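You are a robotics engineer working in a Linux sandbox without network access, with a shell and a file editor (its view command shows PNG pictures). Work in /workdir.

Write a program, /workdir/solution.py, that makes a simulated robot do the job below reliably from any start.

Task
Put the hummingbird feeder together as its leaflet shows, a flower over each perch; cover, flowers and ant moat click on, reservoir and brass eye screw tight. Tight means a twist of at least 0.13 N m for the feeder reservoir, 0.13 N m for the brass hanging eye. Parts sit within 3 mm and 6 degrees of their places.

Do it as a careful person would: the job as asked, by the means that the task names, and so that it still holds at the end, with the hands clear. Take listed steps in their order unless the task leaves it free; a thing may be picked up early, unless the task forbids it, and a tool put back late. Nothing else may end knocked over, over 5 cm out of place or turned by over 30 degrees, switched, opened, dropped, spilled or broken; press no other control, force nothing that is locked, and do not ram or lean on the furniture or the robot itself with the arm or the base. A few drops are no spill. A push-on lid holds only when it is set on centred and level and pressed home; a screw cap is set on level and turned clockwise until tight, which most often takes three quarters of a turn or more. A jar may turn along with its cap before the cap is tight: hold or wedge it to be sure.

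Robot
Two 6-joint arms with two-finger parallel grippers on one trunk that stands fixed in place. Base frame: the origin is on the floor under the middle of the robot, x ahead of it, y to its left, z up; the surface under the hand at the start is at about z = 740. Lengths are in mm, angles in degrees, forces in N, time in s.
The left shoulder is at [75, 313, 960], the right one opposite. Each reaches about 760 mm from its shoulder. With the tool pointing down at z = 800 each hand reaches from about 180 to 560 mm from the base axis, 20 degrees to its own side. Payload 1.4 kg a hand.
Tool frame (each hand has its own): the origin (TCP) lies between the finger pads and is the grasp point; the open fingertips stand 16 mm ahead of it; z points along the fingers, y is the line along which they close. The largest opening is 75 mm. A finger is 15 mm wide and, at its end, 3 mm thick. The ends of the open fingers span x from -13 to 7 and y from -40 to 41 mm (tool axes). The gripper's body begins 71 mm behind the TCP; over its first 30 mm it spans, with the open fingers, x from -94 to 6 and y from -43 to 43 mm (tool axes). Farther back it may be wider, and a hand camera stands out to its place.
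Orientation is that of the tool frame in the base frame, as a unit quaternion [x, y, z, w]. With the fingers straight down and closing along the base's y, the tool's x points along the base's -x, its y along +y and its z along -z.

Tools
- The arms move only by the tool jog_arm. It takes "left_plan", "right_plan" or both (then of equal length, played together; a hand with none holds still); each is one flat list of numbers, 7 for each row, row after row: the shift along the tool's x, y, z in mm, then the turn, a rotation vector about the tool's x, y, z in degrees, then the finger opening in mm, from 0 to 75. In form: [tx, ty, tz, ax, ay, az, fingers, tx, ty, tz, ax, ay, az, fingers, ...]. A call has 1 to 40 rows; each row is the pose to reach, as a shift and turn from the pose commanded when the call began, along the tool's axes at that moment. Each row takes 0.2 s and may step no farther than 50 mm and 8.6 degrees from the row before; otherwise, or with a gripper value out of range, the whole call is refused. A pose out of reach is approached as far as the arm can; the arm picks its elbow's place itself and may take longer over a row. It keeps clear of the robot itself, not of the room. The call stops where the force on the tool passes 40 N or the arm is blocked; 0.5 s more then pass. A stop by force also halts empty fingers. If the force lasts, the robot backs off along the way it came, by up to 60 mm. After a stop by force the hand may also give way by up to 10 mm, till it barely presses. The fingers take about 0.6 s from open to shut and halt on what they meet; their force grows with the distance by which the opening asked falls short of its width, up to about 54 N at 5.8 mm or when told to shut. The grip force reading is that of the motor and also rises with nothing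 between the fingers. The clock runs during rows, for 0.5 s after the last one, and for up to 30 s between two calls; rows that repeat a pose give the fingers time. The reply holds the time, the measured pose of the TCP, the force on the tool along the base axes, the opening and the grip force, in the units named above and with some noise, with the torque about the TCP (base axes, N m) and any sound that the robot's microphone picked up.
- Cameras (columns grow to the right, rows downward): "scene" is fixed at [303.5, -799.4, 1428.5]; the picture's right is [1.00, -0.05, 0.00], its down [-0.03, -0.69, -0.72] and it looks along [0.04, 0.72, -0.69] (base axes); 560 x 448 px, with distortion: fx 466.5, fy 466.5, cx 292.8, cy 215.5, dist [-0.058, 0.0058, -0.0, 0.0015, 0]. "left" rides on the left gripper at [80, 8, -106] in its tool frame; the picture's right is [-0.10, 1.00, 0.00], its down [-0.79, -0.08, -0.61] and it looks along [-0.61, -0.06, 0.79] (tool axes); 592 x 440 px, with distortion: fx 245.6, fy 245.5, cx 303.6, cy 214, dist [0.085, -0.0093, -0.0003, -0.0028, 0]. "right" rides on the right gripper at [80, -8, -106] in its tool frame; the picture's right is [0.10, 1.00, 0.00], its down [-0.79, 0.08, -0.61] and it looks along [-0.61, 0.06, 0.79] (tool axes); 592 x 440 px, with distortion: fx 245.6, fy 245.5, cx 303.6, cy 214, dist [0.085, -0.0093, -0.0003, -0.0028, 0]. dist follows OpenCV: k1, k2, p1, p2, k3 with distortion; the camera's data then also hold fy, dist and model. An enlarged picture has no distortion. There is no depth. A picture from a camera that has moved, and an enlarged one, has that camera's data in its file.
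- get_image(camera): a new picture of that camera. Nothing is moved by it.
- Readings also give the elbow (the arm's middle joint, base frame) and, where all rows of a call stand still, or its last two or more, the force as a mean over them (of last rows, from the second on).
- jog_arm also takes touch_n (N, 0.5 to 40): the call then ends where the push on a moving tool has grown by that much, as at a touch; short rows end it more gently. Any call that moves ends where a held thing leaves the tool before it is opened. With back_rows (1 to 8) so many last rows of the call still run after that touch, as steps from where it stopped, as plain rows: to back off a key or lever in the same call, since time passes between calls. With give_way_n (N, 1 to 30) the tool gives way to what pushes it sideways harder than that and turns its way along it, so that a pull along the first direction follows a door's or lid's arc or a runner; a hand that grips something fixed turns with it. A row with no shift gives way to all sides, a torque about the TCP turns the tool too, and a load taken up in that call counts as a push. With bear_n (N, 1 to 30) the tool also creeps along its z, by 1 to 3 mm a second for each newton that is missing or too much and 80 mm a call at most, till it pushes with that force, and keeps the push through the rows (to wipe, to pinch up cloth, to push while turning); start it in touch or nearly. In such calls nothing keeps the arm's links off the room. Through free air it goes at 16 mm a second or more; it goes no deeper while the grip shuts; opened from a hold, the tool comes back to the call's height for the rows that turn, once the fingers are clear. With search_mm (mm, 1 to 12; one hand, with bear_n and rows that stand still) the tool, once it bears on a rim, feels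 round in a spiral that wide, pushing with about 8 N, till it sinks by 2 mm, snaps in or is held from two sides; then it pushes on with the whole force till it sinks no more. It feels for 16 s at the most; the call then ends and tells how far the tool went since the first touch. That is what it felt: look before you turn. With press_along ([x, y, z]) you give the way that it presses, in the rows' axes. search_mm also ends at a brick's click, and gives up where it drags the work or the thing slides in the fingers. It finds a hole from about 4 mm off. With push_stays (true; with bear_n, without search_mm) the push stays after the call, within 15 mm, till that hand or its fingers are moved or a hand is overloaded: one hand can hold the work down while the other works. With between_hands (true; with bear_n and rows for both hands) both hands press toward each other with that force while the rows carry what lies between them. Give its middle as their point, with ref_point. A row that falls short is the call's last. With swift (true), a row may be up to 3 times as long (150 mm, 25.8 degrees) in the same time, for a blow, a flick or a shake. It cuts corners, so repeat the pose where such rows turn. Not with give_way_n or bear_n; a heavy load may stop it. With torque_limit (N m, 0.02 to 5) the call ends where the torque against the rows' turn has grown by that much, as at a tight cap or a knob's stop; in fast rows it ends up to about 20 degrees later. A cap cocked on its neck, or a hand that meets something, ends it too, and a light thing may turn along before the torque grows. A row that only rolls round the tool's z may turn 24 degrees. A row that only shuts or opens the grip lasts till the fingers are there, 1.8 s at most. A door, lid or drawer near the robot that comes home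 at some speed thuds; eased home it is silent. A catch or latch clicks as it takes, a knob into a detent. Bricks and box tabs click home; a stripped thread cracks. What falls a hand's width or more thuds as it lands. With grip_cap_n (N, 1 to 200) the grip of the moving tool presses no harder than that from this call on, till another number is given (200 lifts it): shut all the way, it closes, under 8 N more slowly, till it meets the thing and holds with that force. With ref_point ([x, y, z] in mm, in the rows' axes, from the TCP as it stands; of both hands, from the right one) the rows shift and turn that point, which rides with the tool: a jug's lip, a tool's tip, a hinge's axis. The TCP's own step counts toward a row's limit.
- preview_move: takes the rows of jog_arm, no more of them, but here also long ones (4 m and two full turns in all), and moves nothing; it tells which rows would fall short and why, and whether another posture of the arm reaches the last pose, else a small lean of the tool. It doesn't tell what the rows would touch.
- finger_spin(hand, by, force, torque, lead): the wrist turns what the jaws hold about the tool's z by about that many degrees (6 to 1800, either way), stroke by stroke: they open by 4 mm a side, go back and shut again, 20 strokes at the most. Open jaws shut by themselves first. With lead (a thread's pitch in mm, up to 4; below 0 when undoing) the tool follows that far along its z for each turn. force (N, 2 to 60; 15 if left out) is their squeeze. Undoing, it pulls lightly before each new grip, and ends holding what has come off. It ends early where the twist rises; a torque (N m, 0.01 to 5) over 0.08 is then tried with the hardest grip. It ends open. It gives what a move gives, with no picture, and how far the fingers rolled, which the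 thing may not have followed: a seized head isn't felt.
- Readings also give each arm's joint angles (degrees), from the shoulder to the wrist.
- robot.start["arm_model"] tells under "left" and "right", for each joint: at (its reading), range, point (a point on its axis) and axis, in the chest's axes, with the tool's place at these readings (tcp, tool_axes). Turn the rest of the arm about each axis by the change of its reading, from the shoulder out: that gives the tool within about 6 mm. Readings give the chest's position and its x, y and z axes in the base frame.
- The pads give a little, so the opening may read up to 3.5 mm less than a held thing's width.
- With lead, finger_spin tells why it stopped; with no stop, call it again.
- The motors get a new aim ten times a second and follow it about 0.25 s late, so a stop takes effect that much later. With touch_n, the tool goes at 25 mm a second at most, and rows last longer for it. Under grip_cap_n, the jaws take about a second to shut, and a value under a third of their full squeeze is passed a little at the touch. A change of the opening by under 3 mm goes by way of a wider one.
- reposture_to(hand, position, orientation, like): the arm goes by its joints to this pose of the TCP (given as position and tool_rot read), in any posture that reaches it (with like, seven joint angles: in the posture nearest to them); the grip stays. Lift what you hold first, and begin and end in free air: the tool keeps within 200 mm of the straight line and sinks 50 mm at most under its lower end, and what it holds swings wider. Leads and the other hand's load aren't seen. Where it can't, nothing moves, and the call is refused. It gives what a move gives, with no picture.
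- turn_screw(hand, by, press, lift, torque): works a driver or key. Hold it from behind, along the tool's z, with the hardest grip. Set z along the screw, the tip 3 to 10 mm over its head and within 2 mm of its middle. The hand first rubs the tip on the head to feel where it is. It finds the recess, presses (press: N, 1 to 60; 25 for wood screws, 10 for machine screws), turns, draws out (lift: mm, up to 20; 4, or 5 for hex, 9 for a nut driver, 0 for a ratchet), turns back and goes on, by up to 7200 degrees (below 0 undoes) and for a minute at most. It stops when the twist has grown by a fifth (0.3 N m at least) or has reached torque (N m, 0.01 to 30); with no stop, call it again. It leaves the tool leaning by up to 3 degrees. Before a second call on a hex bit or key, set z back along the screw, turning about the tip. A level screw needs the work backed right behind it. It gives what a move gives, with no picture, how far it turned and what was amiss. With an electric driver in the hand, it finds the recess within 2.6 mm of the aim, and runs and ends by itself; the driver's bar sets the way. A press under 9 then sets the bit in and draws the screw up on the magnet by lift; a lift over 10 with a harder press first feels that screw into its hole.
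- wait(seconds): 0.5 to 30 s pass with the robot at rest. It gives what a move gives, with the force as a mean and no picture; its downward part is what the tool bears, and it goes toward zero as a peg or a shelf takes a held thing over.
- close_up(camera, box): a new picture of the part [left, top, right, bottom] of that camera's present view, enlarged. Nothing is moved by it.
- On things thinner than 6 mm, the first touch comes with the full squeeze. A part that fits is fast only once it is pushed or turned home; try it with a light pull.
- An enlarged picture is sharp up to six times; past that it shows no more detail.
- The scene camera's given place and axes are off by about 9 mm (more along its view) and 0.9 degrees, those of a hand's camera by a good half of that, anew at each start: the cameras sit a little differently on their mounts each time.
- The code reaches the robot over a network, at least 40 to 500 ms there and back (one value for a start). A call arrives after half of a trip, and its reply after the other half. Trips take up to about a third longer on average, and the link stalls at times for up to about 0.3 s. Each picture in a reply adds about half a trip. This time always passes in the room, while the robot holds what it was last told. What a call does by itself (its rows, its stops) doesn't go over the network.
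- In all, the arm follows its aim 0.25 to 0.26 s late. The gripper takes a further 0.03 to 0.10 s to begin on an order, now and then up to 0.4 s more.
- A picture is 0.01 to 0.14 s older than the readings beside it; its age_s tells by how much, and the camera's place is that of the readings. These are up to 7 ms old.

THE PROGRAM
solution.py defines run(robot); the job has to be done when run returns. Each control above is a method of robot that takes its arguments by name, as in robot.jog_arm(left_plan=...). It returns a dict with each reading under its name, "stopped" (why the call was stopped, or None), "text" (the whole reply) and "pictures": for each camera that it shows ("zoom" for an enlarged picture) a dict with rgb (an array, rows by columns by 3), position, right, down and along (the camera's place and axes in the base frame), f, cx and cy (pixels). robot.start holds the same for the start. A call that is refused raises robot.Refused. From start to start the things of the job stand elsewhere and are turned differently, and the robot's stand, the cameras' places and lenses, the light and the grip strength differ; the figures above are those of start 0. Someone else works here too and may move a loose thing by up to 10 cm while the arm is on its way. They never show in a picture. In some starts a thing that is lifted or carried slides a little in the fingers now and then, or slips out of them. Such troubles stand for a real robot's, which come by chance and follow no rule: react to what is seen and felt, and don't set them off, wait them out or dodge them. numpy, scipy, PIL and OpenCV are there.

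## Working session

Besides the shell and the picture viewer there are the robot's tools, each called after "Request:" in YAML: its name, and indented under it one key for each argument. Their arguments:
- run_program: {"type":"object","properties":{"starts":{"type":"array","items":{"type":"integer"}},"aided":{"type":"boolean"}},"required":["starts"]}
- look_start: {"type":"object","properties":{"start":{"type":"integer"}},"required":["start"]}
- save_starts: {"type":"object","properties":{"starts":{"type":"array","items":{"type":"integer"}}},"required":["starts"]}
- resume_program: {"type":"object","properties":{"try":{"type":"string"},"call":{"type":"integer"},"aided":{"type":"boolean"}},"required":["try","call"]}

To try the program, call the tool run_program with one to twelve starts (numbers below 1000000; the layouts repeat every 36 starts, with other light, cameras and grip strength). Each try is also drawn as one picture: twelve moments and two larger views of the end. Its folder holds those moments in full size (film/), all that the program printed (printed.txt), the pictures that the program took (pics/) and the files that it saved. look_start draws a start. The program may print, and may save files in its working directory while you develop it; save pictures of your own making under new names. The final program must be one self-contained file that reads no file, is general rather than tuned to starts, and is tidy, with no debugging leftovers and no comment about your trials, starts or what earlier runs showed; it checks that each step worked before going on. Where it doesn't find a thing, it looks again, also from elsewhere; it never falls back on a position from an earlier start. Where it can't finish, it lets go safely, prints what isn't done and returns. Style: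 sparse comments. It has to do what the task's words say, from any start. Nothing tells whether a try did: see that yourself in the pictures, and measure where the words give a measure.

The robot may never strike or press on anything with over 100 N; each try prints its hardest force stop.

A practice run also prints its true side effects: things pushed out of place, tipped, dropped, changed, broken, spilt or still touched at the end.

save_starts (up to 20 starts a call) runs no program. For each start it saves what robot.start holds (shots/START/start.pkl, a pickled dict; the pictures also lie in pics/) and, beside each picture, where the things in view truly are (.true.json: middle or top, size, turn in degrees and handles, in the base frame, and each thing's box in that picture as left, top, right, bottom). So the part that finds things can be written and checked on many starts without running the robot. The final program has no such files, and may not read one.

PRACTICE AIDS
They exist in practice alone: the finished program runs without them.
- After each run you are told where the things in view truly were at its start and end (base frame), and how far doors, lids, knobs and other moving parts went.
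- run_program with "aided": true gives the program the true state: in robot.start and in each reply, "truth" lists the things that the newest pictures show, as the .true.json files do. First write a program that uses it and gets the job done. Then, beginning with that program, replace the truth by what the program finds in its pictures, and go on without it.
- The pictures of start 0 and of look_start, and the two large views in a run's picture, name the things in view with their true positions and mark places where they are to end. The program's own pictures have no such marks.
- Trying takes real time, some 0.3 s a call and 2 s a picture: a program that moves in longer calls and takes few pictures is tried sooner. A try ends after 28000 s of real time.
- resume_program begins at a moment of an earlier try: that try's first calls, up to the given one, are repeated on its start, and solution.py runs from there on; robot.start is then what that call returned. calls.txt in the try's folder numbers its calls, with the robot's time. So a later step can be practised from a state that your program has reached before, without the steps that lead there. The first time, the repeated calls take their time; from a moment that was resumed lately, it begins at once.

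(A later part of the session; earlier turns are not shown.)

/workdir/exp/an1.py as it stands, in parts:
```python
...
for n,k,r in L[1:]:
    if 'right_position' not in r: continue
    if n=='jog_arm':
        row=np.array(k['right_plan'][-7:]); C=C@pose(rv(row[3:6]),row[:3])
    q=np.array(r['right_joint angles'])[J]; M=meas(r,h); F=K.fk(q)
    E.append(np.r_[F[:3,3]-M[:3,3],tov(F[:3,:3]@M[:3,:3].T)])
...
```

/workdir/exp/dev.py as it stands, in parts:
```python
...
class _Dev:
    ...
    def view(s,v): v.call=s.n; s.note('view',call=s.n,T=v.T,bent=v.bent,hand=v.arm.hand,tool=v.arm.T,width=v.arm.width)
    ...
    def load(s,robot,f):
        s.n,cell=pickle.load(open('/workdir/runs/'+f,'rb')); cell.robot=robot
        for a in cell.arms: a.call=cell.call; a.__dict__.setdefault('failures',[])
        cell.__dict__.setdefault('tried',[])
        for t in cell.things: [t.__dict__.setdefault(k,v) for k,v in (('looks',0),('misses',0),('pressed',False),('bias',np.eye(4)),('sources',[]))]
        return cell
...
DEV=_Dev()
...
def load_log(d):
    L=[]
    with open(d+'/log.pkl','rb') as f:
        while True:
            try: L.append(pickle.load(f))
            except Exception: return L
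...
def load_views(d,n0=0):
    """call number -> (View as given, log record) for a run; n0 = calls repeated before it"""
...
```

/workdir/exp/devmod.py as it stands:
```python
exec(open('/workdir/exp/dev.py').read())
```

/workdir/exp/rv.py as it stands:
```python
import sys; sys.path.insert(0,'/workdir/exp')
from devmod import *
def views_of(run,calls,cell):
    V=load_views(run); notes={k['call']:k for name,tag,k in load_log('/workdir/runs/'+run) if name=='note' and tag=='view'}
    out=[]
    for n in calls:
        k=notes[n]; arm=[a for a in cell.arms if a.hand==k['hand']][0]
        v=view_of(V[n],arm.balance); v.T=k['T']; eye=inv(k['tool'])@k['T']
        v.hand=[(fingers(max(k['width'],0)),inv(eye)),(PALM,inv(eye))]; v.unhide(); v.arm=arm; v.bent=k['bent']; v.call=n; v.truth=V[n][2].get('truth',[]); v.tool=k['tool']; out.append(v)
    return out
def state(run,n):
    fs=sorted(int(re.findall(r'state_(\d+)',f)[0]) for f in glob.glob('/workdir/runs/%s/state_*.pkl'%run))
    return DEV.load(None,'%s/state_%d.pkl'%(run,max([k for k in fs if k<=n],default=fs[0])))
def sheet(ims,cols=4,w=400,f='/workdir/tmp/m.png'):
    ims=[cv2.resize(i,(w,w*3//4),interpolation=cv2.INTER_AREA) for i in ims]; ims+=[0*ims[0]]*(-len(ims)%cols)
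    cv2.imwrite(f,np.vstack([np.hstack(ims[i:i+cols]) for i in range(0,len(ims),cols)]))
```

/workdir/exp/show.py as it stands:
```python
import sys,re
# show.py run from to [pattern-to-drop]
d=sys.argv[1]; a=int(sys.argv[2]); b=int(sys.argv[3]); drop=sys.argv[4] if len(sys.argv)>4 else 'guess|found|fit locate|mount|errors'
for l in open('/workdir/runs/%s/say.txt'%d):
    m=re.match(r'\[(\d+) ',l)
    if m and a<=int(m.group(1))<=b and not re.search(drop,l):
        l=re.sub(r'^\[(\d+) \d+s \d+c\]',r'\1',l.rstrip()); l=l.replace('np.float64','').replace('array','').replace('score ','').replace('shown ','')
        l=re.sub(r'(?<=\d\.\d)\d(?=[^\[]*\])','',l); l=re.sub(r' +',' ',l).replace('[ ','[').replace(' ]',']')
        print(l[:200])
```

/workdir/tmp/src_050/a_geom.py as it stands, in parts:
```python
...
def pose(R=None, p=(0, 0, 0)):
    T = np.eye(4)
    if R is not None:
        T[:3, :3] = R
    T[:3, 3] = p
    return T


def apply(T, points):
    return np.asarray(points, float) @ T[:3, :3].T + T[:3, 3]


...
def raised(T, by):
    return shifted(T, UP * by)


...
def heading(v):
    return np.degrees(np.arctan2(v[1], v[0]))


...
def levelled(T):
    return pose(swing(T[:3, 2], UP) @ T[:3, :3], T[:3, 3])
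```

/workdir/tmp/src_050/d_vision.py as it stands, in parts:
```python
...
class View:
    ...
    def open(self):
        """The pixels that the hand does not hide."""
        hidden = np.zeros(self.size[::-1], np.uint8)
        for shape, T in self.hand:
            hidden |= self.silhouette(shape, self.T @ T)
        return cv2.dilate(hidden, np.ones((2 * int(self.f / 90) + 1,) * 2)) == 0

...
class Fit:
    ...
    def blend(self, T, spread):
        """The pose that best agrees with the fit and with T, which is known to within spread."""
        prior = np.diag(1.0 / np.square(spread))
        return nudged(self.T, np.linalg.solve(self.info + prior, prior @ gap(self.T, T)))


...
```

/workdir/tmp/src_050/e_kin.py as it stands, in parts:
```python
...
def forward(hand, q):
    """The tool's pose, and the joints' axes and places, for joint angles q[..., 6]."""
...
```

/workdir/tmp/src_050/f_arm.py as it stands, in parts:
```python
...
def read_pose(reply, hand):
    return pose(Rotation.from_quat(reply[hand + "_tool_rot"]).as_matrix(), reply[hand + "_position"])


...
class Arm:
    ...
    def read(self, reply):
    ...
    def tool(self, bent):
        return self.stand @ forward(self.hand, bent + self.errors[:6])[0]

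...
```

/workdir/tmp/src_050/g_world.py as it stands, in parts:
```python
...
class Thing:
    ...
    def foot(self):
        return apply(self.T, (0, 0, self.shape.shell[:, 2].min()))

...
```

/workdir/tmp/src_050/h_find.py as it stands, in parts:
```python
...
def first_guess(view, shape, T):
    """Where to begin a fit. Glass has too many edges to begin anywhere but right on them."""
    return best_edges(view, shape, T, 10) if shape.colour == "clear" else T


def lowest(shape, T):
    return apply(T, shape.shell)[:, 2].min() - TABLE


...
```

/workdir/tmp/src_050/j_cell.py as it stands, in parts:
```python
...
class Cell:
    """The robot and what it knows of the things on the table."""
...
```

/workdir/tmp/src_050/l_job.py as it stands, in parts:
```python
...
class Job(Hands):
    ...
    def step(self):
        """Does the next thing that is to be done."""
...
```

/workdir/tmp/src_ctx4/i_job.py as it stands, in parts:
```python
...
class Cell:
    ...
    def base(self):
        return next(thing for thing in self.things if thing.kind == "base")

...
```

```bash
cd /workdir && cat > tmp/t20.py <<'E'
exec(open('/workdir/exp/rv.py').read())
run='050_start127'
cell=state(run,900)
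print([ (t.kind, t.parent is not None) for t in cell.things if t.kind in ('perch','cover')], cell.base.T[:3,3], heading(cell.base.T[:,0]))
vs=views_of(run,[766,769,779,790],cell)
for v in vs:
    b=[t for t in v.truth if 'base' in t['name']]
    print(v.call,[ (t['name'],t.get('middle'),t.get('turn')) for t in v.truth if any(k in t['name'] for k in('base','perch','cover'))])
    T=cell.base.T
    f=max((fit([v],cell.base.shape,first_guess(v,cell.base.shape,T),r,(8,8,3,1.5,1.5,8)) for r in (4,10)),key=lambda f:f.score)
    f=fit([v],cell.base.shape,levelled(raised(f.T,TABLE-f.T[2,3])),3,(8,8,3,1.5,1.5,8))
    rest=levelled(f.T); low=lowest(cell.base.shape,rest)
    B=f.blend(raised(rest,-low),(99,99,0.6,.25,.25,99))
    tcp=v.tool[:3,3]
    seat=min(SEATS['perch'][1],key=lambda s:norm((B@s)[:3,3]-tcp))
    print('  score %.2f'%f.score,'found',f.T[:3,3].round(1),'%.1f'%heading(f.T[:,0]),'blend gap',gap(f.T,B).round(1),'lug shift (lug axes)',(inv(f.T@seat)@B@seat)[:3,3].round(1), 'tcp in lug',apply(inv(f.T@seat),tcp).round(1))
E
python3 tmp/t20.py 2>&1 | cut -c1-400; python3 exp/show.py 050_start127 766 830 'peck' | cut -c1-200
```

```text
[('cover', True), ('perch', True), ('perch', True), ('perch', True), ('perch', False)] [334.72  44.17 740.02] -16.41303395937971
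766 [('feeder base', None, None), ('perch', None, None), ('perch', None, None), ('perch', None, None), ('perch', None, None), ('feeder cover', None, None)]
  score 0.83 found [336.   44.9 739.9] -16.2 blend gap [ 0.  -0.2  0.1 -0.4  0.   0. ] lug shift (lug axes) [-0.   0.1 -0.1] tcp in lug [ 3.6  4.6 60.1]
769 [('feeder base', None, None), ('perch', None, None), ('perch', None, None), ('perch', None, None), ('perch', None, None), ('feeder cover', None, None)]
  score 0.79 found [334.7  44.3 740. ] -16.3 blend gap [-0.  -0.1 -0.  -0.2  0.  -0. ] lug shift (lug axes) [ 0.  0. -0.] tcp in lug [ 0.8 -1.8 35.9]
779 [('feeder base', None, None), ('perch', None, None), ('perch', None, None), ('perch', None, None), ('perch', None, None), ('feeder cover', None, None)]
  score 0.76 found [335.2  43.7 741.3] -16.4 blend gap [-0.1 -0.1 -0.3 -0.2  0.   0. ] lug shift (lug axes) [ 0.1  0.1 -0.4] tcp in lug [ 1.7 -3.9 34.4]
790 [('feeder base', None, None), ('perch', None, None), ('perch', None, None), ('perch', None, None), ('perch', None, None), ('feeder cover', None, None)]
  score 0.78 found [335.1  44.1 741.1] -16.4 blend gap [-0.2 -0.1 -0.3 -0.3  0.1  0. ] lug shift (lug axes) [ 0.1  0.1 -0.3] tcp in lug [ 1.5 -4.4 37.2]
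766 fit base 0.94 0.50 [-1.0 1.8 -0.6 0.4 -0.0 -0.1]
769 fit base 0.95 0.55 [-0.9 0.4 0.0 0.2 0.0 0.0]
779 fit track 0.84 0.55 [-0.0 0.0 0. 0. 0. 0.1]
789 fit held perch 0.94 0.61 [-0.2 -0.0 0.4 -0.3 -0.6 0.1]
790 fit track 0.88 0.54 [-0.0 0.2 0. 0. 0. 0.0]
801 fit track 0.92 0.55 [-0.2 0.3 0. 0. 0. 0.0]
811 fit track 0.87 0.54 [-0.0 -0.1 0. 0. 0. -0.0]
820 fit held perch 0.91 0.61 [-0.1 -0.0 0.3 -0.3 -0.6 0.4]
821 fit track 0.86 0.55 [-0.2 0.1 0. 0. 0. 0.]
```

```bash
cd /workdir && cat > tmp/t21.py <<'E'
exec(open('/workdir/exp/rv.py').read())
import sys
run,a,b=sys.argv[1],int(sys.argv[2]),int(sys.argv[3])
n=0
L=[e for e in load_log('/workdir/runs/'+run) if e[0]!='note']
print(len(L))
for n,(name,args,rep) in enumerate(L,1):
    if a<=n<=b:
        tr=rep.get('truth',[])
        if n==a: print([t for t in tr if 'base' in t['name']])
        base=[t for t in tr if 'base' in t['name']]
        ps=[t for t in tr if t['name']=='perch']
        hand=sys.argv[4]
        if hand+'_position' in rep: pos=np.array(rep[hand+'_position'])
        key=[k for k in ('center','centre','middle','position') if ps and k in ps[0]][0]
        p=min(ps,key=lambda t:norm(np.array(t[key])-pos))
        print(n,name,pos,{k:v for k,v in p.items() if k not in('name','box','size')},base[0][key] if base else None)
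E
python3 tmp/t21.py 050_start127 767 798 right 2>&1 | cut -c1-220; sed -n 110,230p src/f_arm.py
```

```text
2279
[{'name': 'feeder base', 'centre': [349.0, 37.0, 754.0], 'size': [159.0, 159.0, 28.0], 'yaw': 74.0, 'tilt': 0, 'foot_top_z': [740.0, 768.0]}]
767 jog_arm [273.9  73.6 797.3] {'centre': [269.0, 61.0, 773.0], 'yaw': 164.0, 'tilt': 1, 'foot_top_z': [760.0, 787.0]} [349.0, 37.0, 754.0]
768 jog_arm [276.3  74.1 796.9] {'centre': [271.0, 62.0, 772.0], 'yaw': 164.0, 'tilt': 1, 'foot_top_z': [759.0, 786.0]} [349.0, 37.0, 754.0]
769 close_up [276.3  74.1 796.9] {'centre': [271.0, 62.0, 772.0], 'yaw': 164.0, 'tilt': 1, 'foot_top_z': [759.0, 786.0]} [349.0, 37.0, 754.0]
770 jog_arm [275.2  74.8 797. ] {'centre': [270.0, 63.0, 772.0], 'yaw': 164.0, 'tilt': 1, 'foot_top_z': [759.0, 785.0]} [349.0, 37.0, 754.0]
771 jog_arm [275.2  75.2 797.1] {'centre': [270.0, 63.0, 772.0], 'yaw': 163.0, 'tilt': 1, 'foot_top_z': [759.0, 785.0]} [349.0, 37.0, 754.0]
772 jog_arm [276.   77.1 796.8] {'centre': [271.0, 65.0, 772.0], 'yaw': 163.0, 'tilt': 1, 'foot_top_z': [759.0, 785.0]} [349.0, 37.0, 754.0]
773 jog_arm [275.8  76.1 796.9] {'centre': [271.0, 65.0, 772.0], 'yaw': 163.0, 'tilt': 1, 'foot_top_z': [759.0, 785.0]} [349.0, 37.0, 754.0]
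774 jog_arm [275.2  75.3 793.9] {'centre': [270.0, 64.0, 770.0], 'yaw': 163.0, 'tilt': 1, 'foot_top_z': [756.0, 783.0]} [349.0, 37.0, 754.0]
775 jog_arm [275.2  75.7 793.8] {'centre': [270.0, 64.0, 770.0], 'yaw': 163.0, 'tilt': 1, 'foot_top_z': [756.0, 783.0]} [349.0, 37.0, 754.0]
776 jog_arm [275.9  76.  795.7] {'centre': [270.0, 64.0, 770.0], 'yaw': 163.0, 'tilt': 1, 'foot_top_z': [757.0, 783.0]} [349.0, 37.0, 754.0]
777 jog_arm [275.8  76.4 796.1] {'centre': [271.0, 64.0, 770.0], 'yaw': 163.0, 'tilt': 1, 'foot_top_z': [757.0, 783.0]} [349.0, 37.0, 754.0]
778 jog_arm [276.6  76.3 796.7] {'centre': [271.0, 65.0, 771.0], 'yaw': 163.0, 'tilt': 1, 'foot_top_z': [757.0, 784.0]} [349.0, 37.0, 754.0]
779 close_up [276.6  76.3 796.7] {'centre': [271.0, 65.0, 771.0], 'yaw': 163.0, 'tilt': 1, 'foot_top_z': [757.0, 784.0]} [349.0, 37.0, 754.0]
780 jog_arm [274.9  73.2 796.3] {'centre': [269.0, 62.0, 771.0], 'yaw': 163.0, 'tilt': 1, 'foot_top_z': [758.0, 784.0]} [349.0, 37.0, 754.0]
781 jog_arm [276.1  75.2 796.3] {'centre': [270.0, 63.0, 771.0], 'yaw': 163.0, 'tilt': 1, 'foot_top_z': [758.0, 784.0]} [349.0, 37.0, 754.0]
782 jog_arm [275.9  75.8 796.2] {'centre': [270.0, 63.0, 771.0], 'yaw': 164.0, 'tilt': 1, 'foot_top_z': [758.0, 784.0]} [349.0, 37.0, 754.0]
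783 jog_arm [276.2  76.3 796.3] {'centre': [270.0, 64.0, 771.0], 'yaw': 164.0, 'tilt': 1, 'foot_top_z': [758.0, 784.0]} [349.0, 37.0, 754.0]
784 jog_arm [275.4  75.5 794.1] {'centre': [270.0, 63.0, 770.0], 'yaw': 164.0, 'tilt': 1, 'foot_top_z': [756.0, 783.0]} [349.0, 37.0, 754.0]
785 jog_arm [275.3  75.3 793.9] {'centre': [270.0, 64.0, 770.0], 'yaw': 164.0, 'tilt': 1, 'foot_top_z': [756.0, 783.0]} [349.0, 37.0, 754.0]
786 jog_arm [275.9  75.6 795.6] {'centre': [270.0, 64.0, 770.0], 'yaw': 164.0, 'tilt': 1, 'foot_top_z': [757.0, 783.0]} [349.0, 37.0, 754.0]
787 jog_arm [276.3  75.7 795.9] {'centre': [270.0, 64.0, 770.0], 'yaw': 164.0, 'tilt': 1, 'foot_top_z': [757.0, 783.0]} [349.0, 37.0, 754.0]
788 jog_arm [276.7  77.2 799.5] {'centre': [271.0, 65.0, 773.0], 'yaw': 164.0, 'tilt': 1, 'foot_top_z': [760.0, 787.0]} [349.0, 37.0, 754.0]
789 close_up [276.7  77.2 799.5] {'centre': [271.0, 65.0, 773.0], 'yaw': 164.0, 'tilt': 1, 'foot_top_z': [760.0, 787.0]} [349.0, 37.0, 754.0]
790 close_up [276.7  77.2 799.5] {'centre': [271.0, 65.0, 773.0], 'yaw': 164.0, 'tilt': 1, 'foot_top_z': [760.0, 787.0]} [349.0, 37.0, 754.0]
791 jog_arm [277.   75.5 799.2] {'centre': [272.0, 65.0, 774.0], 'yaw': 164.0, 'tilt': 1, 'foot_top_z': [760.0, 787.0]} [349.0, 37.0, 754.0]
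792 jog_arm [276.7  77.2 799. ] {'centre': [271.0, 65.0, 774.0], 'yaw': 163.0, 'tilt': 1, 'foot_top_z': [760.0, 787.0]} [349.0, 37.0, 754.0]
793 jog_arm [277.9  76.1 799. ] {'centre': [272.0, 65.0, 774.0], 'yaw': 164.0, 'tilt': 1, 'foot_top_z': [760.0, 787.0]} [349.0, 37.0, 754.0]
794 jog_arm [276.4  77.3 799.2] {'centre': [272.0, 65.0, 774.0], 'yaw': 164.0, 'tilt': 1, 'foot_top_z': [760.0, 787.0]} [349.0, 37.0, 754.0]
795 jog_arm [278.1  76.8 799.2] {'centre': [272.0, 65.0, 774.0], 'yaw': 164.0, 'tilt': 1, 'foot_top_z': [760.0, 787.0]} [349.0, 37.0, 754.0]
796 jog_arm [276.   75.5 794. ] {'centre': [271.0, 63.0, 770.0], 'yaw': 164.0, 'tilt': 1, 'foot_top_z': [756.0, 783.0]} [349.0, 37.0, 754.0]
797 jog_arm [275.5  75.3 793.8] {'centre': [271.0, 63.0, 770.0], 'yaw': 164.0, 'tilt': 1, 'foot_top_z': [756.0, 783.0]} [349.0, 37.0, 754.0]
798 jog_arm [276.2  76.1 795.8] {'centre': [271.0, 64.0, 770.0], 'yaw': 164.0, 'tilt': 1, 'foot_top_z': [756.0, 783.0]} [349.0, 37.0, 754.0]
            self.steer([aim, aim])
        if np.abs(self.q - q).max() > 12:
            self.failures.append(self.tool(q))
            raise Blocked("the %s arm did not get there" % self.hand)

    def steer(self, aims, opening=None, **options):
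        """Sends the motors through these aims, one row each or more. A stretched arm gets longer to come to rest."""
        self.opening = self.opening if opening is None else float(np.clip(opening, 0, 75))
        if self.lost:
            self.jump(self.q)
        rows = [self.aim]
        for aim in aims:
            way = forward(self.hand, np.linspace(rows[-1], aim, 7))[0]
            steps = norm(np.reshape([gap(a, b) for a, b in zip(way, way[1:])], (-1, 2, 3)), axis=2)
            rows += list(np.linspace(rows[-1], aim, int(6 * (steps / (44, 8.2)).max()) + 2)[1:])
        rows = rows[1:] + rows[-1:] * (3 if rows[-1][2] < 55 else 0)
        while rows:
            batch, rows = rows[:20], rows[20:]
            steps = inv(forward(self.hand, self.aim)[0]) @ forward(self.hand, np.array(batch))[0]
            plan = [float(x) for D in steps for x in (*D[:3, 3], *rotvec(D[:3, :3]), self.opening)]
            reply = self.call("jog_arm", **{self.hand + "_plan": plan}, **options)
            self.aim = batch[-1]
            DEV.note("steer", hand=self.hand, n=DEV.n, aim=self.aim, q=self.q, rows=len(batch))  # dev
            if "torque grew" in (reply["stopped"] or ""):
                self.aim = self.q
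                break
            if reply["stopped"] or "out of reach" in reply["text"]:
                wanted, self.aim, self.lost = self.aim, self.q, True
                if reply["stopped"] or rows or np.abs(wanted - self.q).max() > 6:
                    self.failures.append(self.tool(wanted))
                    raise Trouble(reply["stopped"]) if reply["stopped"] else Blocked("the %s arm fell short" % self.hand)
        return reply

    def follow(self, poses, opening=None, rest=0, force=0.0, tip=(0, 0, 0), **options):
        """Follows true poses, leading each joint by its friction, and by what it takes to bear down with a force."""
        path, spare = self.angles(np.array(poses))
        if spare.min() < min(1.5, self.angles(self.T)[1] - 1):
            self.failures.append(self.T)
            raise Blocked("out of the %s arm's reach" % self.hand)
        lead, aims = self.aim - self.q - self.bearing(self.q, force, tip), []
        for step, q in zip(np.diff(np.vstack([self.q - self.play, path]), axis=0), path):
            lead = np.clip(lead + 12 * step, -FRICTION - PLAY, FRICTION + PLAY)
            aims.append(q + lead + self.bearing(q, force, tip))
        return self.steer(aims + aims[-1:] * rest, opening, **options)

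    def bearing(self, q, force, tip):
        """How far the joints must be led for a point of the tool to bear down with a force."""
        T, axes, places = forward(self.hand, q + self.errors[:6])
        return -force * np.cross(axes, apply(T, tip) - places)[:, 2] / 1000 / STIFFNESS

    def glide(self, T, pace=25.0, **options):
        """Goes straight to a true pose, pace mm a row."""
        now = self.T
        way = gap(now, T)
        n = int(max(norm(way[:3]) / pace, norm(way[3:]) / min(pace, 7.0))) + 1
        return self.follow([between(now, T, (k + 1) / n) for k in range(n)], **options)

    def slopes(self, point):
        _, axes, places = forward(self.hand, self.bent + self.errors[:6])
        return leverage(axes, places, apply(inv(self.stand), point))

    def settle(self, T, near=1.0, tip=(0, 0, 0), tries=5, rise=0.5):
        """Works a point of the tool to within near of its goal; small errors are left to the wrist.

        With no weight on rise, it is only put on the arc along which the shoulder alone takes it there.
        """
        weight, before, least = np.array([1, 1, rise, 0.6, 0.6, 0.6]), self.q + 1, np.inf
        for attempt in range(tries + 1):
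            now = self.T @ pose(p=tip)
            miss, slope = gap(now, T @ pose(p=tip)), self.slopes(now[:3, 3])
            if not rise:
                arc = slope[:, 1] / slope[2, 1]
                miss, slope = miss - arc * miss[2], slope - np.outer(arc, slope[2])
            DEV.settle(self, attempt, miss)  # dev
            miss, slope = miss * weight, slope * weight[:, None]
            if (norm(miss[:3]) < near and norm(miss[3:]) < near + 0.7) or attempt == tries:
                return norm(miss[:3])
            choices = []
            for free in itertools.product((0, 1), *[(0, 1)[:1 + (rise > 0)]] * 2, (0, 1), (0, 1), (0, 1)):
                step = np.linalg.solve((slope * free).T @ (slope * free) + 0.02 * np.eye(6), (slope * free).T @ miss)
                doubt = norm(slope * LEAST_STEP * free) ** 2
                choices.append((norm(miss - slope @ step) ** 2 + doubt, np.round(step, 6)))
            step = min(choices, key=lambda choice: choice[0])[1] * (0.5 if norm(miss) > least + 2 else 1)
            least = min(least, norm(miss))
            sense, lag = np.sign(step), self.aim - self.q
            step = step + sense * PLAY - self.play * np.abs(sense)
            stuck = np.abs(self.q - before) < 0.3
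            lead = sense * np.clip(lag * sense, FRICTION + 0.7 * LEAST_STEP, np.where(stuck, 2.5, 1.25) * FRICTION)
            before = self.q
            aim = self.q + np.where(sense == 0, 0.5 * lag, lead + step)
            self.steer([aim, aim])

    def dip(self, by, point):
        """Lowers a point of the tool, or lifts it, by the shoulder alone."""
        step, lag = -by / self.slopes(point)[2, 1], self.aim - self.q
        aim = self.q + 0.4 * np.clip(lag, -FRICTION, FRICTION)
        aim[1] = self.q[1] + np.sign(step) * np.clip(np.sign(step) * lag[1], FRICTION[1] + 0.2, 2.4)
        return self.steer([aim + np.eye(6)[1] * step * share for share in (0, 0.33, 0.67, 1)])

    def push(self, force, tip, rows=4):
        """Bears straight down on what a point of the tool touches."""
        lead = self.bearing(self.q, force, tip)
        lead[:3] += np.clip(self.bearing(self.q, 4, tip), -FRICTION, FRICTION)[:3] * (force > 0)
        return self.steer(list(np.linspace(self.aim, self.q + lead, rows + 1)[1:]) + [self.q + lead])

    def grip(self, opening):
        self.rest(1, opening)

    def rest(self, rows, opening=None):
        self.steer([self.q if self.lost else self.aim] * rows, opening)

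    def picture(self, box=None):
        """A picture of the hand's camera, or of a box in it, with the hand noted as hiding things."""
        if box is None:
            view = View(self.call("get_image", camera=self.hand)["pictures"][self.hand], self.balance)
        else:
            view = View(self.call("close_up", camera=self.hand, box=box)["pictures"]["zoom"], self.balance)
        self.moved_to(inverse(self.hand, view.T @ inv(self.given_mount))[0])
        view.T = self.T @ self.eye
        view.hand = [(fingers(max(self.width, 0)), inv(self.eye)), (PALM, inv(self.eye))]
        view.unhide()
```

```bash
cd /workdir && ls runs/050_start127/*.pkl | head -30; cat exp/devmod.py | head -40; sed -n 1,21p exp/dev.py; grep -ln "class Fake\|class Replay" exp/*.py tmp/*.py
```

```text
runs/050_start127/log.pkl
runs/050_start127/state_1079.pkl
runs/050_start127/state_1129.pkl
runs/050_start127/state_1274.pkl
runs/050_start127/state_1324.pkl
runs/050_start127/state_1439.pkl
runs/050_start127/state_1491.pkl
runs/050_start127/state_150.pkl
runs/050_start127/state_1629.pkl
runs/050_start127/state_1679.pkl
runs/050_start127/state_1739.pkl
runs/050_start127/state_1779.pkl
runs/050_start127/state_1825.pkl
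runs/050_start127/state_1886.pkl
runs/050_start127/state_1925.pkl
runs/050_start127/state_1960.pkl
runs/050_start127/state_2042.pkl
runs/050_start127/state_2079.pkl
runs/050_start127/state_219.pkl
runs/050_start127/state_2208.pkl
runs/050_start127/state_2219.pkl
runs/050_start127/state_2252.pkl
runs/050_start127/state_2264.pkl
runs/050_start127/state_350.pkl
runs/050_start127/state_399.pkl
runs/050_start127/state_449.pkl
runs/050_start127/state_462.pkl
runs/050_start127/state_602.pkl
runs/050_start127/state_652.pkl
runs/050_start127/state_713.pkl
exec(open('/workdir/exp/dev.py').read())
import os; os.environ['OPENBLAS_NUM_THREADS']='1'
import sys,pickle,time,glob,json
sys.path.insert(0,'/workdir/exp'); sys.path.insert(0,'/workdir')
PIXEL_ORIGIN=-0.5; EDGE_BIAS=0.25
class _Dev:
    n=0; t=0; f=None; truth={}
    def log(s,name,k,r):
        s.n+=1; s.t=r.get('time',s.t)
        if s.f is None: s.f=open('log.pkl','wb')
        if r.get('heard'): s.say('HEARD',r['heard'])
        if r.get('pictures'):
            for t in r.get('truth',[]): s.seen[t['name'],tuple(t['centre'])]=thing_of(t)
        q=dict(r); q['pictures']={c:{a:b for a,b in p.items() if a!='rgb'} for c,p in r.get('pictures',{}).items()}
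        pickle.dump((name,k,q),s.f); s.f.flush()
    def note(s,tag,**k):
        if s.f: pickle.dump(('note',tag,k),s.f); s.f.flush()
    def settle(s,arm,i,miss): s.note('settle',i=i,miss=miss,q=arm.q,aim=arm.aim,hand=arm.hand)
    def text(s,r): return ' | '.join(l for l in r['text'].split('\n') if not l.startswith(('left_','right_','chest','time','right joints','left joints')))
    quiet=False
    def route(s,arm,best,ends):
        if best[0]>1500 or best[1]<5: s.say('route',arm.hand,'cost %.0f spare %.1f ends %.1f'%(best[0],best[1],ends),best[2])
```

```bash
cd /workdir && grep -n "def load_views" -A14 exp/dev.py; cat > exp/replay.py <<'E'
exec(open('/workdir/exp/rv.py').read())
class Done(Exception): pass
class Fake:
    class Refused(Exception): pass
    def __init__(s,run,n,last):
        s.L=[e for e in load_log('/workdir/runs/'+run) if e[0]!='note']; s.V=load_views(run); s.n=n; s.last=last
    def __getattr__(s,name):
        def f(**k):
            s.n+=1
            if s.n>s.last: raise Done()
            nm,args,rep=s.L[s.n-1]
            assert nm==name,(s.n,nm,name)
            rep=dict(rep)
            if name in('close_up','get_image'):
                c=list(rep['pictures'])[0]; rep['pictures']={c:dict(rep['pictures'][c],rgb=cv2.imread(s.V[s.n][0])[...,::-1].copy())}
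            s.rep=rep
            return rep
        return f
def replay(run,n,last):
    job=state(run,n); job.robot=Fake(run,DEV.n,last); os.makedirs('/tmp/rp',exist_ok=True); os.chdir('/tmp/rp'); return job
E
cat > tmp/t22.py <<'E'
exec(open('/workdir/exp/replay.py').read())
job=replay('050_start127',713,792)
old=Cell.note
def note(self,view,thing,found):
    T0=found.T.copy(); v0=view.T.copy(); old(self,view,thing,found)
    arm=view.arm
    if arm.load is not None and thing is self.base:
        seat=min(SEATS['perch'][1],key=lambda s:norm((thing.T@s)[:3,3]-arm.load.foot))
        print('NOTE',DEV.n,'bias',gap(np.eye(4),thing.bias).round(1),'foot in found lug',apply(inv(found.T@seat),arm.load.foot).round(1),'in kept',apply(inv(thing.T@seat),arm.load.foot).round(1),'cam',gap(view.T,arm.T@arm.eye).round(1),'pose',gap(np.eye(4),arm.load.pose)[:3].round(1))
Cell.note=note
try: job.step()
except Done: pass
E
python3 tmp/t22.py 2>&1 | cut -c1-250 | tail -22
```

```text
84:def load_views(d,n0=0):
85-    """call number -> (View as given, log record) for a run; n0 = calls repeated before it"""
86-    from PIL import Image
87-    files=sorted([f for f in glob.glob('/workdir/runs/'+d+'/pics/*.png') if not os.path.basename(f).startswith('000')],key=lambda f:int(os.path.basename(f).split('_')[0]))
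88-    out={}; n=n0; i=0
89-    for name,k,r in load_log('/workdir/runs/'+d):
90-        if name=='note': continue
91-        n+=1
92-        for cam,p in r.get('pictures',{}).items():
93-            out[n]=(files[i],p,r); i+=1
94-    return out
95-def view_of(rec,balance=1.0):
96-    from PIL import Image
97-    return View(dict(rec[1],rgb=np.array(Image.open(rec[0]).convert('RGB'))),balance)
[747 873s 3c]   guess z 14.4 -> score 0.62 overlap 0.79 low -2.3
[747 873s 3c]   guess z 13.0 -> score 0.70 overlap 0.79 low -5.6
[747 873s 3c]   guess z 22.5 -> score 0.59 overlap 0.82 low 5.3
[747 873s 3c]   guess z 7.9 -> score 0.20 overlap 0.48 low -0.4
[747 873s 3c]   guess z 13.5 -> score 0.89 overlap 0.91 low 0.5
[747 873s 3c] fit locate perch score 0.89 shown 1.00 [ 1.62  1.47 -1.24  0.01 -0.8   0.11]
[747 873s 3c] plan perch [ 291. -213.  747.] tilt 23 cost 9.4 right lean -10 w 14 open 36 tool 13 > 10  d 15 
[751 877s 3c] fit perch score 0.98 shown 1.00 [ 0.06  1.49  0.56 -0.03  0.43 -0.11]
[754 880s 3c] fit perch score 0.97 shown 1.00 [ 0.11 -2.17  0.75 -0.09 -0.   -0.38]
[757 883s 3c] at grasp [ 0.96 -0.59  0.13 -0.71 -0.43 -0.17]
[759 885s 3c] gripped 13.0 of 14.0
[761 886s 3c] fit held perch score 0.90 shown 0.67 [ 0.53  0.02 -0.04  0.09  0.17 -0.56]
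[765 890s 3c] fit held perch score 0.94 shown 0.67 [-0.2   0.09  0.17 -0.07 -0.04  0.21]
[766 890s 3c] fit base score 0.94 shown 0.50 [-1.06  1.89 -0.62  0.44 -0.04 -0.11]
NOTE 766 bias [-0.1  0.1 -0.1  0.3  0.1 -0. ] foot in found lug [ 1.2  5.8 27. ] in kept [ 1.2  5.9 27. ] cam [0. 0. 0. 0. 0. 0.] pose [ 6.5  0.1 20.8]
[769 893s 4c] fit base score 0.95 shown 0.55 [-0.91  0.43  0.08  0.29  0.01  0.04]
NOTE 769 bias [-0.   0.1 -0.   0.2  0.1  0. ] foot in found lug [-1.9 -1.3  2.6] in kept [-1.9 -1.3  2.7] cam [0. 0. 0. 0. 0. 0.] pose [ 6.5  0.1 20.8]
[775 900s 4c] peck perch [0. 0.] rise -0.0 [0.41 1.03 2.49] [-0.15 -0.09  0.47] [-0.04  0.11  0.17] F [-0.9 -1.6  4. ]
[779 905s 4c] fit track score 0.84 shown 0.55 [-0.04  0.05  0.    0.    0.    0.11]
[785 912s 4c] peck perch [0.75 0.  ] rise -0.3 [0.91 0.6  1.6 ] [ 0.59 -0.02  0.33] [ 0.52 -0.16  0.13] F [-0.3 -2.2  3.7]
[789 916s 4c] fit held perch score 0.94 shown 0.61 [-0.22 -0.05  0.45 -0.31 -0.62  0.16]
[790 916s 4c] fit track score 0.88 shown 0.54 [-0.04  0.27  0.    0.    0.    0.03]
```

```bash
cd /workdir && cat > tmp/t22.py <<'E'
exec(open('/workdir/exp/replay.py').read())
job=replay('050_start127',713,792)
old=Arm.moved_to
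def mv(self,q):
    old(self,q)
    if DEV.n>=764 and self.load is not None:
        r=job.robot.rep
        p=min([t for t in r['truth'] if t['name']=='perch'],key=lambda t:norm(np.array(t['centre'])-self.T[:3,3]))
        print(DEV.n,r.get('right_position'),r.get('right_joint angles'),'q',self.q.round(1),'T',self.T[:3,3].round(1),'foot',self.load.foot.round(1),p['centre'],job.base.T[:2,3].round(1))
Arm.moved_to=mv
DEV.say=lambda *a:None
try: job.step()
except Done: pass
E
python3 tmp/t22.py 2>&1 | cut -c1-250 | tail -32
```

```text
764 [273.1, 68.1, 820.4] [61.8, 39.1, 0.0, 87.7, 53.5, 80.1, -100.3] q [  61.8   39.2   87.7   53.5   80.1 -100.3] T [263.3  58.6 817. ] foot [265.5  57.2 783.9] [266.0, 56.0, 797.0] [337.1  43. ]
765 None None q [  61.5   39.5   87.1   53.7   80.1 -100.5] T [265.   60.  816.6] foot [267.2  58.7 783.6] [266.0, 56.0, 796.0] [337.1  43. ]
766 None None q [  61.5   39.5   87.1   53.7   80.1 -100.5] T [265.   60.  816.6] foot [267.   58.6 783.5] [266.0, 56.0, 796.0] [337.1  43. ]
767 [273.9, 73.6, 797.3] [62.0, 41.8, 0.0, 88.9, 48.9, 80.0, -100.1] q [  62.    41.8   88.9   48.9   80.  -100.1] T [265.4  62.6 793.7] foot [267.5  61.5 760.6] [269.0, 61.0, 773.0] [335.6  43.8]
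768 [276.3, 74.1, 796.9] [62.1, 41.8, 0.0, 89.1, 48.2, 80.7, -100.1] q [  62.1   41.8   89.1   48.2   80.7 -100.1] T [267.1  63.4 793. ] foot [269.6  62.4 759.8] [271.0, 62.0, 772.0] [335.6  43.8]
769 None None q [  61.8   42.2   88.5   48.4   80.7 -100.3] T [268.2  65.2 792.5] foot [270.7  64.3 759.4] [271.0, 62.0, 772.0] [335.6  43.8]
770 [275.2, 74.8, 797.0] [62.0, 41.8, 0.0, 89.1, 48.1, 80.0, -100.0] q [  62.    41.7   89.1   48.2   80.  -100. ] T [265.8  63.6 792.2] foot [268.   62.6 759. ] [270.0, 63.0, 772.0] [334.7  43.8]
771 [275.2, 75.2, 797.1] [62.0, 41.8, 0.0, 89.1, 48.1, 80.0, -100.0] q [  62.    41.7   89.1   48.1   80.  -100. ] T [265.9  63.8 792.2] foot [268.1  62.8 759.1] [270.0, 63.0, 772.0] [334.7  43.8]
772 [276.0, 77.1, 796.8] [62.0, 41.8, 0.0, 89.1, 47.7, 80.1, -100.0] q [  62.    41.8   89.1   47.7   80.1 -100. ] T [266.8  65.6 792.3] foot [269.2  64.9 759.2] [271.0, 65.0, 772.0] [334.7  43.8]
773 [275.8, 76.1, 796.9] [62.0, 41.8, 0.0, 89.1, 47.8, 80.0, -100.1] q [  62.    41.8   89.1   47.8   80.  -100.1] T [266.6  65.1 792.2] foot [268.9  64.3 759.1] [271.0, 65.0, 772.0] [334.7  43.8]
774 [275.2, 75.3, 793.9] [62.0, 42.1, 0.0, 89.2, 47.8, 80.0, -100.0] q [  62.    42.1   89.2   47.8   80.  -100.1] T [266.1  64.1 790.2] foot [268.3  63.2 757. ] [270.0, 64.0, 770.0] [334.7  43.8]
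775 [275.2, 75.7, 793.8] [62.0, 42.2, 0.0, 89.2, 47.7, 80.0, -100.0] q [  62.    42.2   89.2   47.7   80.  -100. ] T [266.2  64.3 789.9] foot [268.4  63.4 756.7] [270.0, 64.0, 770.0] [334.7  43.8]
776 [275.9, 76.0, 795.7] [62.0, 42.0, 0.0, 89.0, 47.9, 80.1, -100.0] q [  62.    42.    89.    47.9   80.1 -100. ] T [266.5  64.8 790.9] foot [268.7  64.  757.7] [270.0, 64.0, 770.0] [334.7  43.8]
777 [275.8, 76.4, 796.1] [62.0, 42.0, 0.0, 89.0, 47.8, 80.1, -100.0] q [  62.    42.    89.    47.8   80.1 -100. ] T [266.5  64.9 791.2] foot [268.8  64.1 758. ] [271.0, 64.0, 770.0] [334.7  43.8]
778 [276.6, 76.3, 796.7] [61.9, 41.8, 0.0, 89.0, 47.8, 80.1, -100.1] q [  61.9   41.8   89.    47.8   80.1 -100.1] T [266.6  65.2 791.9] foot [268.9  64.4 758.8] [271.0, 65.0, 771.0] [334.7  43.8]
779 None None q [  61.6   42.3   88.3   48.1   80.1 -100.3] T [268.5  67.1 792.4] foot [270.9  66.4 759.2] [271.0, 65.0, 771.0] [334.7  43.8]
780 [274.9, 73.2, 796.3] [61.9, 41.9, 0.0, 89.0, 48.6, 80.1, -100.1] q [  61.9   41.9   89.    48.6   80.1 -100.1] T [265.9  62.  791.7] foot [268.   60.9 758.5] [269.0, 62.0, 771.0] [334.6  43.8]
781 [276.1, 75.2, 796.3] [61.9, 41.9, 0.0, 89.0, 48.0, 80.1, -100.0] q [  61.9   41.9   89.    48.    80.1 -100. ] T [266.9  63.9 791.5] foot [269.1  63.  758.4] [270.0, 63.0, 771.0] [334.6  43.8]
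782 [275.9, 75.8, 796.2] [62.0, 41.9, 0.0, 89.0, 48.0, 80.1, -100.3] q [  62.    41.9   89.    48.    80.1 -100.3] T [266.8  64.1 791.5] foot [269.   63.2 758.4] [270.0, 63.0, 771.0] [334.6  43.8]
783 [276.2, 76.3, 796.3] [62.0, 41.9, 0.0, 89.0, 47.9, 80.1, -100.3] q [  62.    41.9   89.    47.9   80.1 -100.3] T [267.   64.6 791.6] foot [269.3  63.8 758.4] [270.0, 64.0, 771.0] [334.6  43.8]
784 [275.4, 75.5, 794.1] [62.0, 42.2, 0.0, 89.1, 47.9, 80.0, -100.3] q [  62.    42.2   89.1   47.9   80.  -100.3] T [266.7  64.1 790.3] foot [269.   63.2 757.2] [270.0, 63.0, 770.0] [334.6  43.8]
785 [275.3, 75.3, 793.9] [62.0, 42.2, 0.0, 89.1, 47.9, 80.0, -100.3] q [  62.    42.2   89.1   47.9   80.  -100.3] T [266.7  64.  790.1] foot [268.9  63.  757. ] [270.0, 64.0, 770.0] [334.6  43.8]
786 [275.9, 75.6, 795.6] [62.0, 42.0, 0.0, 89.0, 48.0, 80.1, -100.3] q [  62.    42.    89.    48.    80.1 -100.3] T [266.8  64.2 790.8] foot [269.   63.2 757.6] [270.0, 64.0, 770.0] [334.6  43.8]
787 [276.3, 75.7, 795.9] [61.9, 42.0, 0.0, 89.0, 48.0, 80.1, -100.3] q [  61.9   42.    89.    48.    80.1 -100.3] T [266.9  64.4 791. ] foot [269.1  63.5 757.9] [270.0, 64.0, 770.0] [334.6  43.8]
788 [276.7, 77.2, 799.5] [62.0, 41.5, 0.0, 88.9, 48.0, 80.1, -100.3] q [  62.    41.5   88.9   48.    80.1 -100.3] T [267.6  65.8 794.5] foot [270.   65.2 761.4] [271.0, 65.0, 773.0] [334.6  43.8]
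789 None None q [  61.7   41.9   88.4   48.2   80.2 -100.5] T [268.6  67.9 794.9] foot [271.1  67.3 761.8] [271.0, 65.0, 773.0] [334.6  43.8]
790 None None q [  61.7   41.9   88.4   48.2   80.2 -100.5] T [268.6  67.9 794.9] foot [271.1  67.3 761.8] [271.0, 65.0, 773.0] [334.6  43.8]
791 [277.0, 75.5, 799.2] [62.0, 41.5, 0.0, 88.9, 48.3, 80.5, -100.3] q [  62.    41.5   88.9   48.3   80.5 -100.3] T [267.7  64.4 794.4] foot [270.2  63.6 761.3] [272.0, 65.0, 774.0] [334.6  44.1]
792 [276.7, 77.2, 799.0] [61.9, 41.6, 0.0, 89.0, 47.9, 80.0, -100.3] q [  61.9   41.5   89.    47.9   80.  -100.3] T [267.5  65.9 794.1] foot [269.9  65.2 761. ] [271.0, 65.0, 774.0] [334.6  44.1]
```

```bash
cd /workdir && cat > tmp/t23.py <<'E'
exec(open('/workdir/exp/rv.py').read())
for d in sorted(glob.glob('/workdir/runs/050_*')):
    run=os.path.basename(d)
    job=state(run,100)
    L=[e for e in load_log(d) if e[0]!='note']
    for arm in job.arms:
        last=None; G=[];W=[];Q=[]
        for name,k,r in L:
            if 'left_position' in r: last=r
            elif k.get('camera')==arm.hand and last:
                p=list(r['pictures'].values())[0]
                C=pose(np.array([p['right'],p['down'],p['along']]).T,p['position'])
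                T=read_pose(last,arm.hand); P=C@inv(arm.given_mount)
                G.append(gap(np.eye(4),inv(T)@P)); W.append(gap(T,P))
                q=np.array(last[arm.hand+'_joint angles'])[JOINTS]
                Q.append(gap(forward(arm.hand,q)[0],T))
        print(run[4:],arm.hand,'tool',np.median(G,0).round(2),'sd',(1.48*np.median(np.abs(G-np.median(G,0)),0)).round(2)[:3],'fk',np.median(Q,0).round(2)[:3],np.std(Q,0).round(2)[:3])
E
python3 tmp/t23.py 2>&1 | cut -c1-220
```

```text
start109 left tool [ 0.3  -0.01  0.18  0.    0.07  0.01] sd [0.31 0.51 0.2 ] fk [0.01 0.01 0.05] [0.22 0.22 0.22]
start109 right tool [ 0.52 -0.39  0.1  -0.01  0.11 -0.01] sd [0.42 0.58 0.19] fk [ 0.03 -0.03  0.03] [0.25 0.28 0.28]
start110 left tool [-0.24  0.39  0.18 -0.05  0.05 -0.07] sd [0.33 0.43 0.19] fk [ 0.06 -0.02  0.06] [0.25 0.22 0.28]
start110 right tool [ 0.69  0.67 -0.04  0.06  0.02  0.01] sd [1.48 0.74 0.24] fk [ 0.01 -0.04 -0.05] [0.27 0.24 0.23]
start111 left tool [-0.18 -0.32 -0.04 -0.04 -0.07  0.02] sd [0.35 0.51 0.21] fk [ 0.07 -0.   -0.01] [0.23 0.26 0.22]
start111 right tool [-0.59  1.21 -0.18  0.1  -0.13 -0.03] sd [0.91 0.8  0.34] fk [0.03 0.02 0.02] [0.22 0.23 0.23]
start112 left tool [ 0.06  0.08 -0.01 -0.02  0.04  0.  ] sd [0.21 0.17 0.19] fk [ 0.02 -0.01 -0.03] [0.24 0.23 0.23]
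start112 right tool [ 0.67 -0.04  0.08  0.05  0.09 -0.06] sd [0.42 0.55 0.25] fk [-0.02 -0.01 -0.02] [0.23 0.26 0.24]
start115 left tool [ 0.36 -0.01 -0.18 -0.12 -0.01  0.02] sd [0.39 0.48 0.22] fk [ 0.03 -0.04  0.06] [0.23 0.23 0.23]
start115 right tool [ 0.77 -0.18 -0.11  0.   -0.03  0.02] sd [0.75 0.85 0.22] fk [ 0.02 -0.13  0.02] [0.28 0.25 0.3 ]
start117 left tool [ 0.11 -0.35 -0.01  0.05  0.09  0.03] sd [0.31 0.56 0.23] fk [-0.02  0.06 -0.01] [0.23 0.2  0.22]
start117 right tool [ 0.94 -0.41 -0.22 -0.07  0.04  0.02] sd [0.88 1.51 0.25] fk [ 0.    0.02 -0.01] [0.24 0.25 0.24]
start118 left tool [-0.19  0.25 -0.11  0.03 -0.01  0.01] sd [0.24 0.56 0.2 ] fk [-0.05  0.04 -0.02] [0.22 0.23 0.23]
start118 right tool [-0.36  0.38  0.14  0.04  0.03  0.01] sd [0.64 1.12 0.24] fk [ 0.04  0.01 -0.01] [0.23 0.22 0.22]
start126 left tool [-0.5   0.49 -0.15 -0.04  0.01  0.03] sd [0.38 0.61 0.21] fk [ 0.    0.03 -0.  ] [0.24 0.21 0.25]
start126 right tool [ 0.39  0.5  -0.36  0.03  0.01 -0.02] sd [0.69 1.05 0.29] fk [-0.04  0.05 -0.03] [0.25 0.25 0.25]
start127 left tool [ 0.39 -0.25  0.06 -0.06  0.04  0.04] sd [0.48 0.47 0.18] fk [0.05 0.01 0.02] [0.23 0.23 0.25]
start127 right tool [ 0.94 -1.08  0.12 -0.01  0.04  0.02] sd [1.12 0.94 0.26] fk [ 0.01 -0.01 -0.01] [0.25 0.24 0.27]
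start58 left tool [ 0.04  0.2  -0.09  0.02  0.08 -0.02] sd [0.47 0.27 0.19] fk [-0.02  0.01 -0.01] [0.24 0.25 0.27]
start58 right tool [ 0.34  0.54 -0.71  0.02 -0.03  0.01] sd [0.34 0.9  0.39] fk [-0.03  0.03 -0.02] [0.29 0.2  0.27]
start72 left tool [-0.25  0.24 -0.02  0.06  0.01 -0.01] sd [0.44 0.35 0.15] fk [0.05 0.07 0.03] [0.21 0.24 0.25]
start72 right tool [-0.41  0.25  0.18 -0.1   0.04  0.03] sd [0.96 0.4  0.22] fk [ 0.02 -0.08  0.05] [0.25 0.24 0.25]
start85 left tool [ 0.03 -0.26 -0.36 -0.04  0.06  0.02] sd [0.58 0.42 0.18] fk [0.02 0.01 0.02] [0.24 0.22 0.25]
start85 right tool [ 0.26  0.09 -0.1   0.04 -0.   -0.03] sd [0.59 0.39 0.18] fk [ 0.04  0.03 -0.05] [0.26 0.23 0.25]
```

```bash
cd /workdir && cat > tmp/t23.py <<'E'
exec(open('/workdir/exp/rv.py').read())
for d in sorted(glob.glob('/workdir/runs/050_*')):
    run=os.path.basename(d)
    job=state(run,100)
    L=[e for e in load_log(d) if e[0]!='note']
    for arm in job.arms:
        last=None; A=[];b=[];ch=[]
        for name,k,r in L:
            if 'left_position' in r: last=r
            elif k.get('camera')==arm.hand and last:
                p=list(r['pictures'].values())[0]
                C=pose(np.array([p['right'],p['down'],p['along']]).T,p['position'])
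                T=read_pose(last,arm.hand); P=C@inv(arm.given_mount)
                A.append(np.hstack([np.eye(3),T[:3,:3]])); b.append(gap(T,P)[:3]); ch.append(last['chest position'])
        A=np.vstack(A);b=np.concatenate(b); w=np.ones(len(b))
        for _ in range(5):
            x=np.linalg.lstsq(np.vstack([A*w[:,None],0.3*np.eye(6)]),np.r_[b*w,np.zeros(6)],rcond=None)[0]; res=b-A@x; w=1/np.sqrt(1+(res/0.6)**2)
        print(run[4:],arm.hand,'world',x[:3].round(2),'tool',x[3:].round(2),'res',(1.48*np.median(np.abs(res.reshape(-1,3)),0)).round(2),'mount',(arm.given_mount[:3,3]+x[3:]).round(2),np.mean(ch,0).round(2))
E
python3 tmp/t23.py 2>&1 | cut -c1-220
```

```text
start109 left world [ 0.46 -0.16 -0.09] tool [0.5  0.05 0.05] res [0.1  0.15 0.17] mount [  81.7     7.97 -104.63] [  0.1   0.  960. ]
start109 right world [ 1.03 -0.09 -0.83] tool [ 0.97 -0.08 -0.88] res [0.18 0.19 0.18] mount [  79.72   -7.75 -106.13] [  0.1   0.  960. ]
start110 left world [ 0.09 -0.63 -0.16] tool [ 0.08  0.67 -0.04] res [0.14 0.18 0.16] mount [  79.58    7.9  -106.29] [ -0.1  -0.1 960.1]
start110 right world [ 0.3  -1.31 -1.18] tool [ 0.52  1.43 -1.15] res [0.17 0.16 0.17] mount [  79.6    -7.95 -106.29] [ -0.1  -0.1 960.1]
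start111 left world [-0.7  -0.04  0.  ] tool [-0.64 -0.15  0.02] res [0.2  0.21 0.26] mount [  79.25    7.66 -106.31] [ -0.2   0.  960.1]
start111 right world [-1.23 -0.4  -0.93] tool [-1.25  0.38 -1.04] res [0.2  0.19 0.29] mount [  79.45   -8.07 -106.31] [ -0.2   0.  960.1]
start112 left world [ 0.47  0.01 -0.06] tool [ 0.44  0.02 -0.12] res [0.15 0.15 0.17] mount [  79.62    7.94 -106.24] [ -0.1   0.  960.1]
start112 right world [ 0.86  0.24 -0.88] tool [ 1.11 -0.18 -0.92] res [0.19 0.17 0.17] mount [  79.64   -7.7  -106.29] [ -0.1   0.  960.1]
start115 left world [ 0.5   0.23 -0.03] tool [ 0.58 -0.14 -0.24] res [0.18 0.17 0.2 ] mount [  79.48    7.99 -106.24] [ -0.1  -0.1 960. ]
start115 right world [ 1.02  0.63 -1.12] tool [ 1.08 -0.74 -1.32] res [0.19 0.15 0.13] mount [  79.4    -7.76 -106.34] [ -0.1  -0.1 960. ]
start117 left world [0.62 0.29 0.01] tool [ 0.55 -0.42 -0.03] res [0.19 0.12 0.19] mount [  79.98    7.72 -105.93] [  0.   0. 960.]
start117 right world [ 1.03  0.88 -1.06] tool [ 1.39 -0.68 -1.27] res [0.19 0.19 0.15] mount [  79.68   -7.62 -106.19] [  0.   0. 960.]
start118 left world [-0.74  0.23  0.14] tool [-0.71 -0.05  0.1 ] res [0.17 0.16 0.16] mount [  79.41    7.74 -106.07] [ -0.1  -0.1 960. ]
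start118 right world [-1.46  0.46 -1.28] tool [-1.37 -0.26 -1.06] res [0.17 0.15 0.18] mount [  79.47   -7.91 -106.38] [ -0.1  -0.1 960. ]
start126 left world [-0.72 -0.4  -0.08] tool [-1.03  0.65 -0.19] res [0.16 0.15 0.2 ] mount [  79.42    7.8  -106.29] [ -0.    0.  959.9]
start126 right world [-1.19 -0.91 -1.11] tool [-0.76  0.89 -1.28] res [0.15 0.22 0.2 ] mount [  79.49   -7.87 -106.21] [  0.    0.  959.9]
start127 left world [ 0.66  0.24 -0.21] tool [ 0.78 -0.52 -0.21] res [0.15 0.17 0.18] mount [  79.61    7.83 -106.33] [  0.2   0.  960.1]
start127 right world [ 1.24  0.51 -1.02] tool [ 1.23 -0.63 -0.95] res [0.16 0.15 0.16] mount [  79.6    -7.79 -106.21] [  0.2   0.  960.1]
start58 left world [-0.3  -0.38  0.03] tool [-0.17  0.45 -0.08] res [0.15 0.18 0.18] mount [  79.66    7.72 -106.13] [ -0.1   0.1 960. ]
start58 right world [-0.56 -0.84 -0.64] tool [-0.53  0.66 -1.14] res [0.19 0.2  0.21] mount [  79.5    -7.9  -106.15] [ -0.1   0.1 960. ]
start72 left world [-0.1  -0.53 -0.1 ] tool [-0.1   0.52 -0.13] res [0.15 0.16 0.16] mount [  79.55    7.69 -106.32] [ -0.1  -0.1 959.9]
start72 right world [-0.07 -1.   -0.89] tool [-0.29  0.95 -0.65] res [0.14 0.17 0.14] mount [  79.53   -7.64 -106.28] [ -0.1  -0.1 959.9]
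start85 left world [ 0.17  0.52 -0.07] tool [ 0.04 -0.49 -0.43] res [0.19 0.15 0.17] mount [  79.59    7.78 -106.22] [ -0.1  -0.1 959.9]
start85 right world [ 0.27  0.9  -0.7 ] tool [ 0.43 -0.49 -0.86] res [0.2  0.13 0.13] mount [  79.45   -7.82 -106.19] [ -0.1  -0.1 959.9]
```

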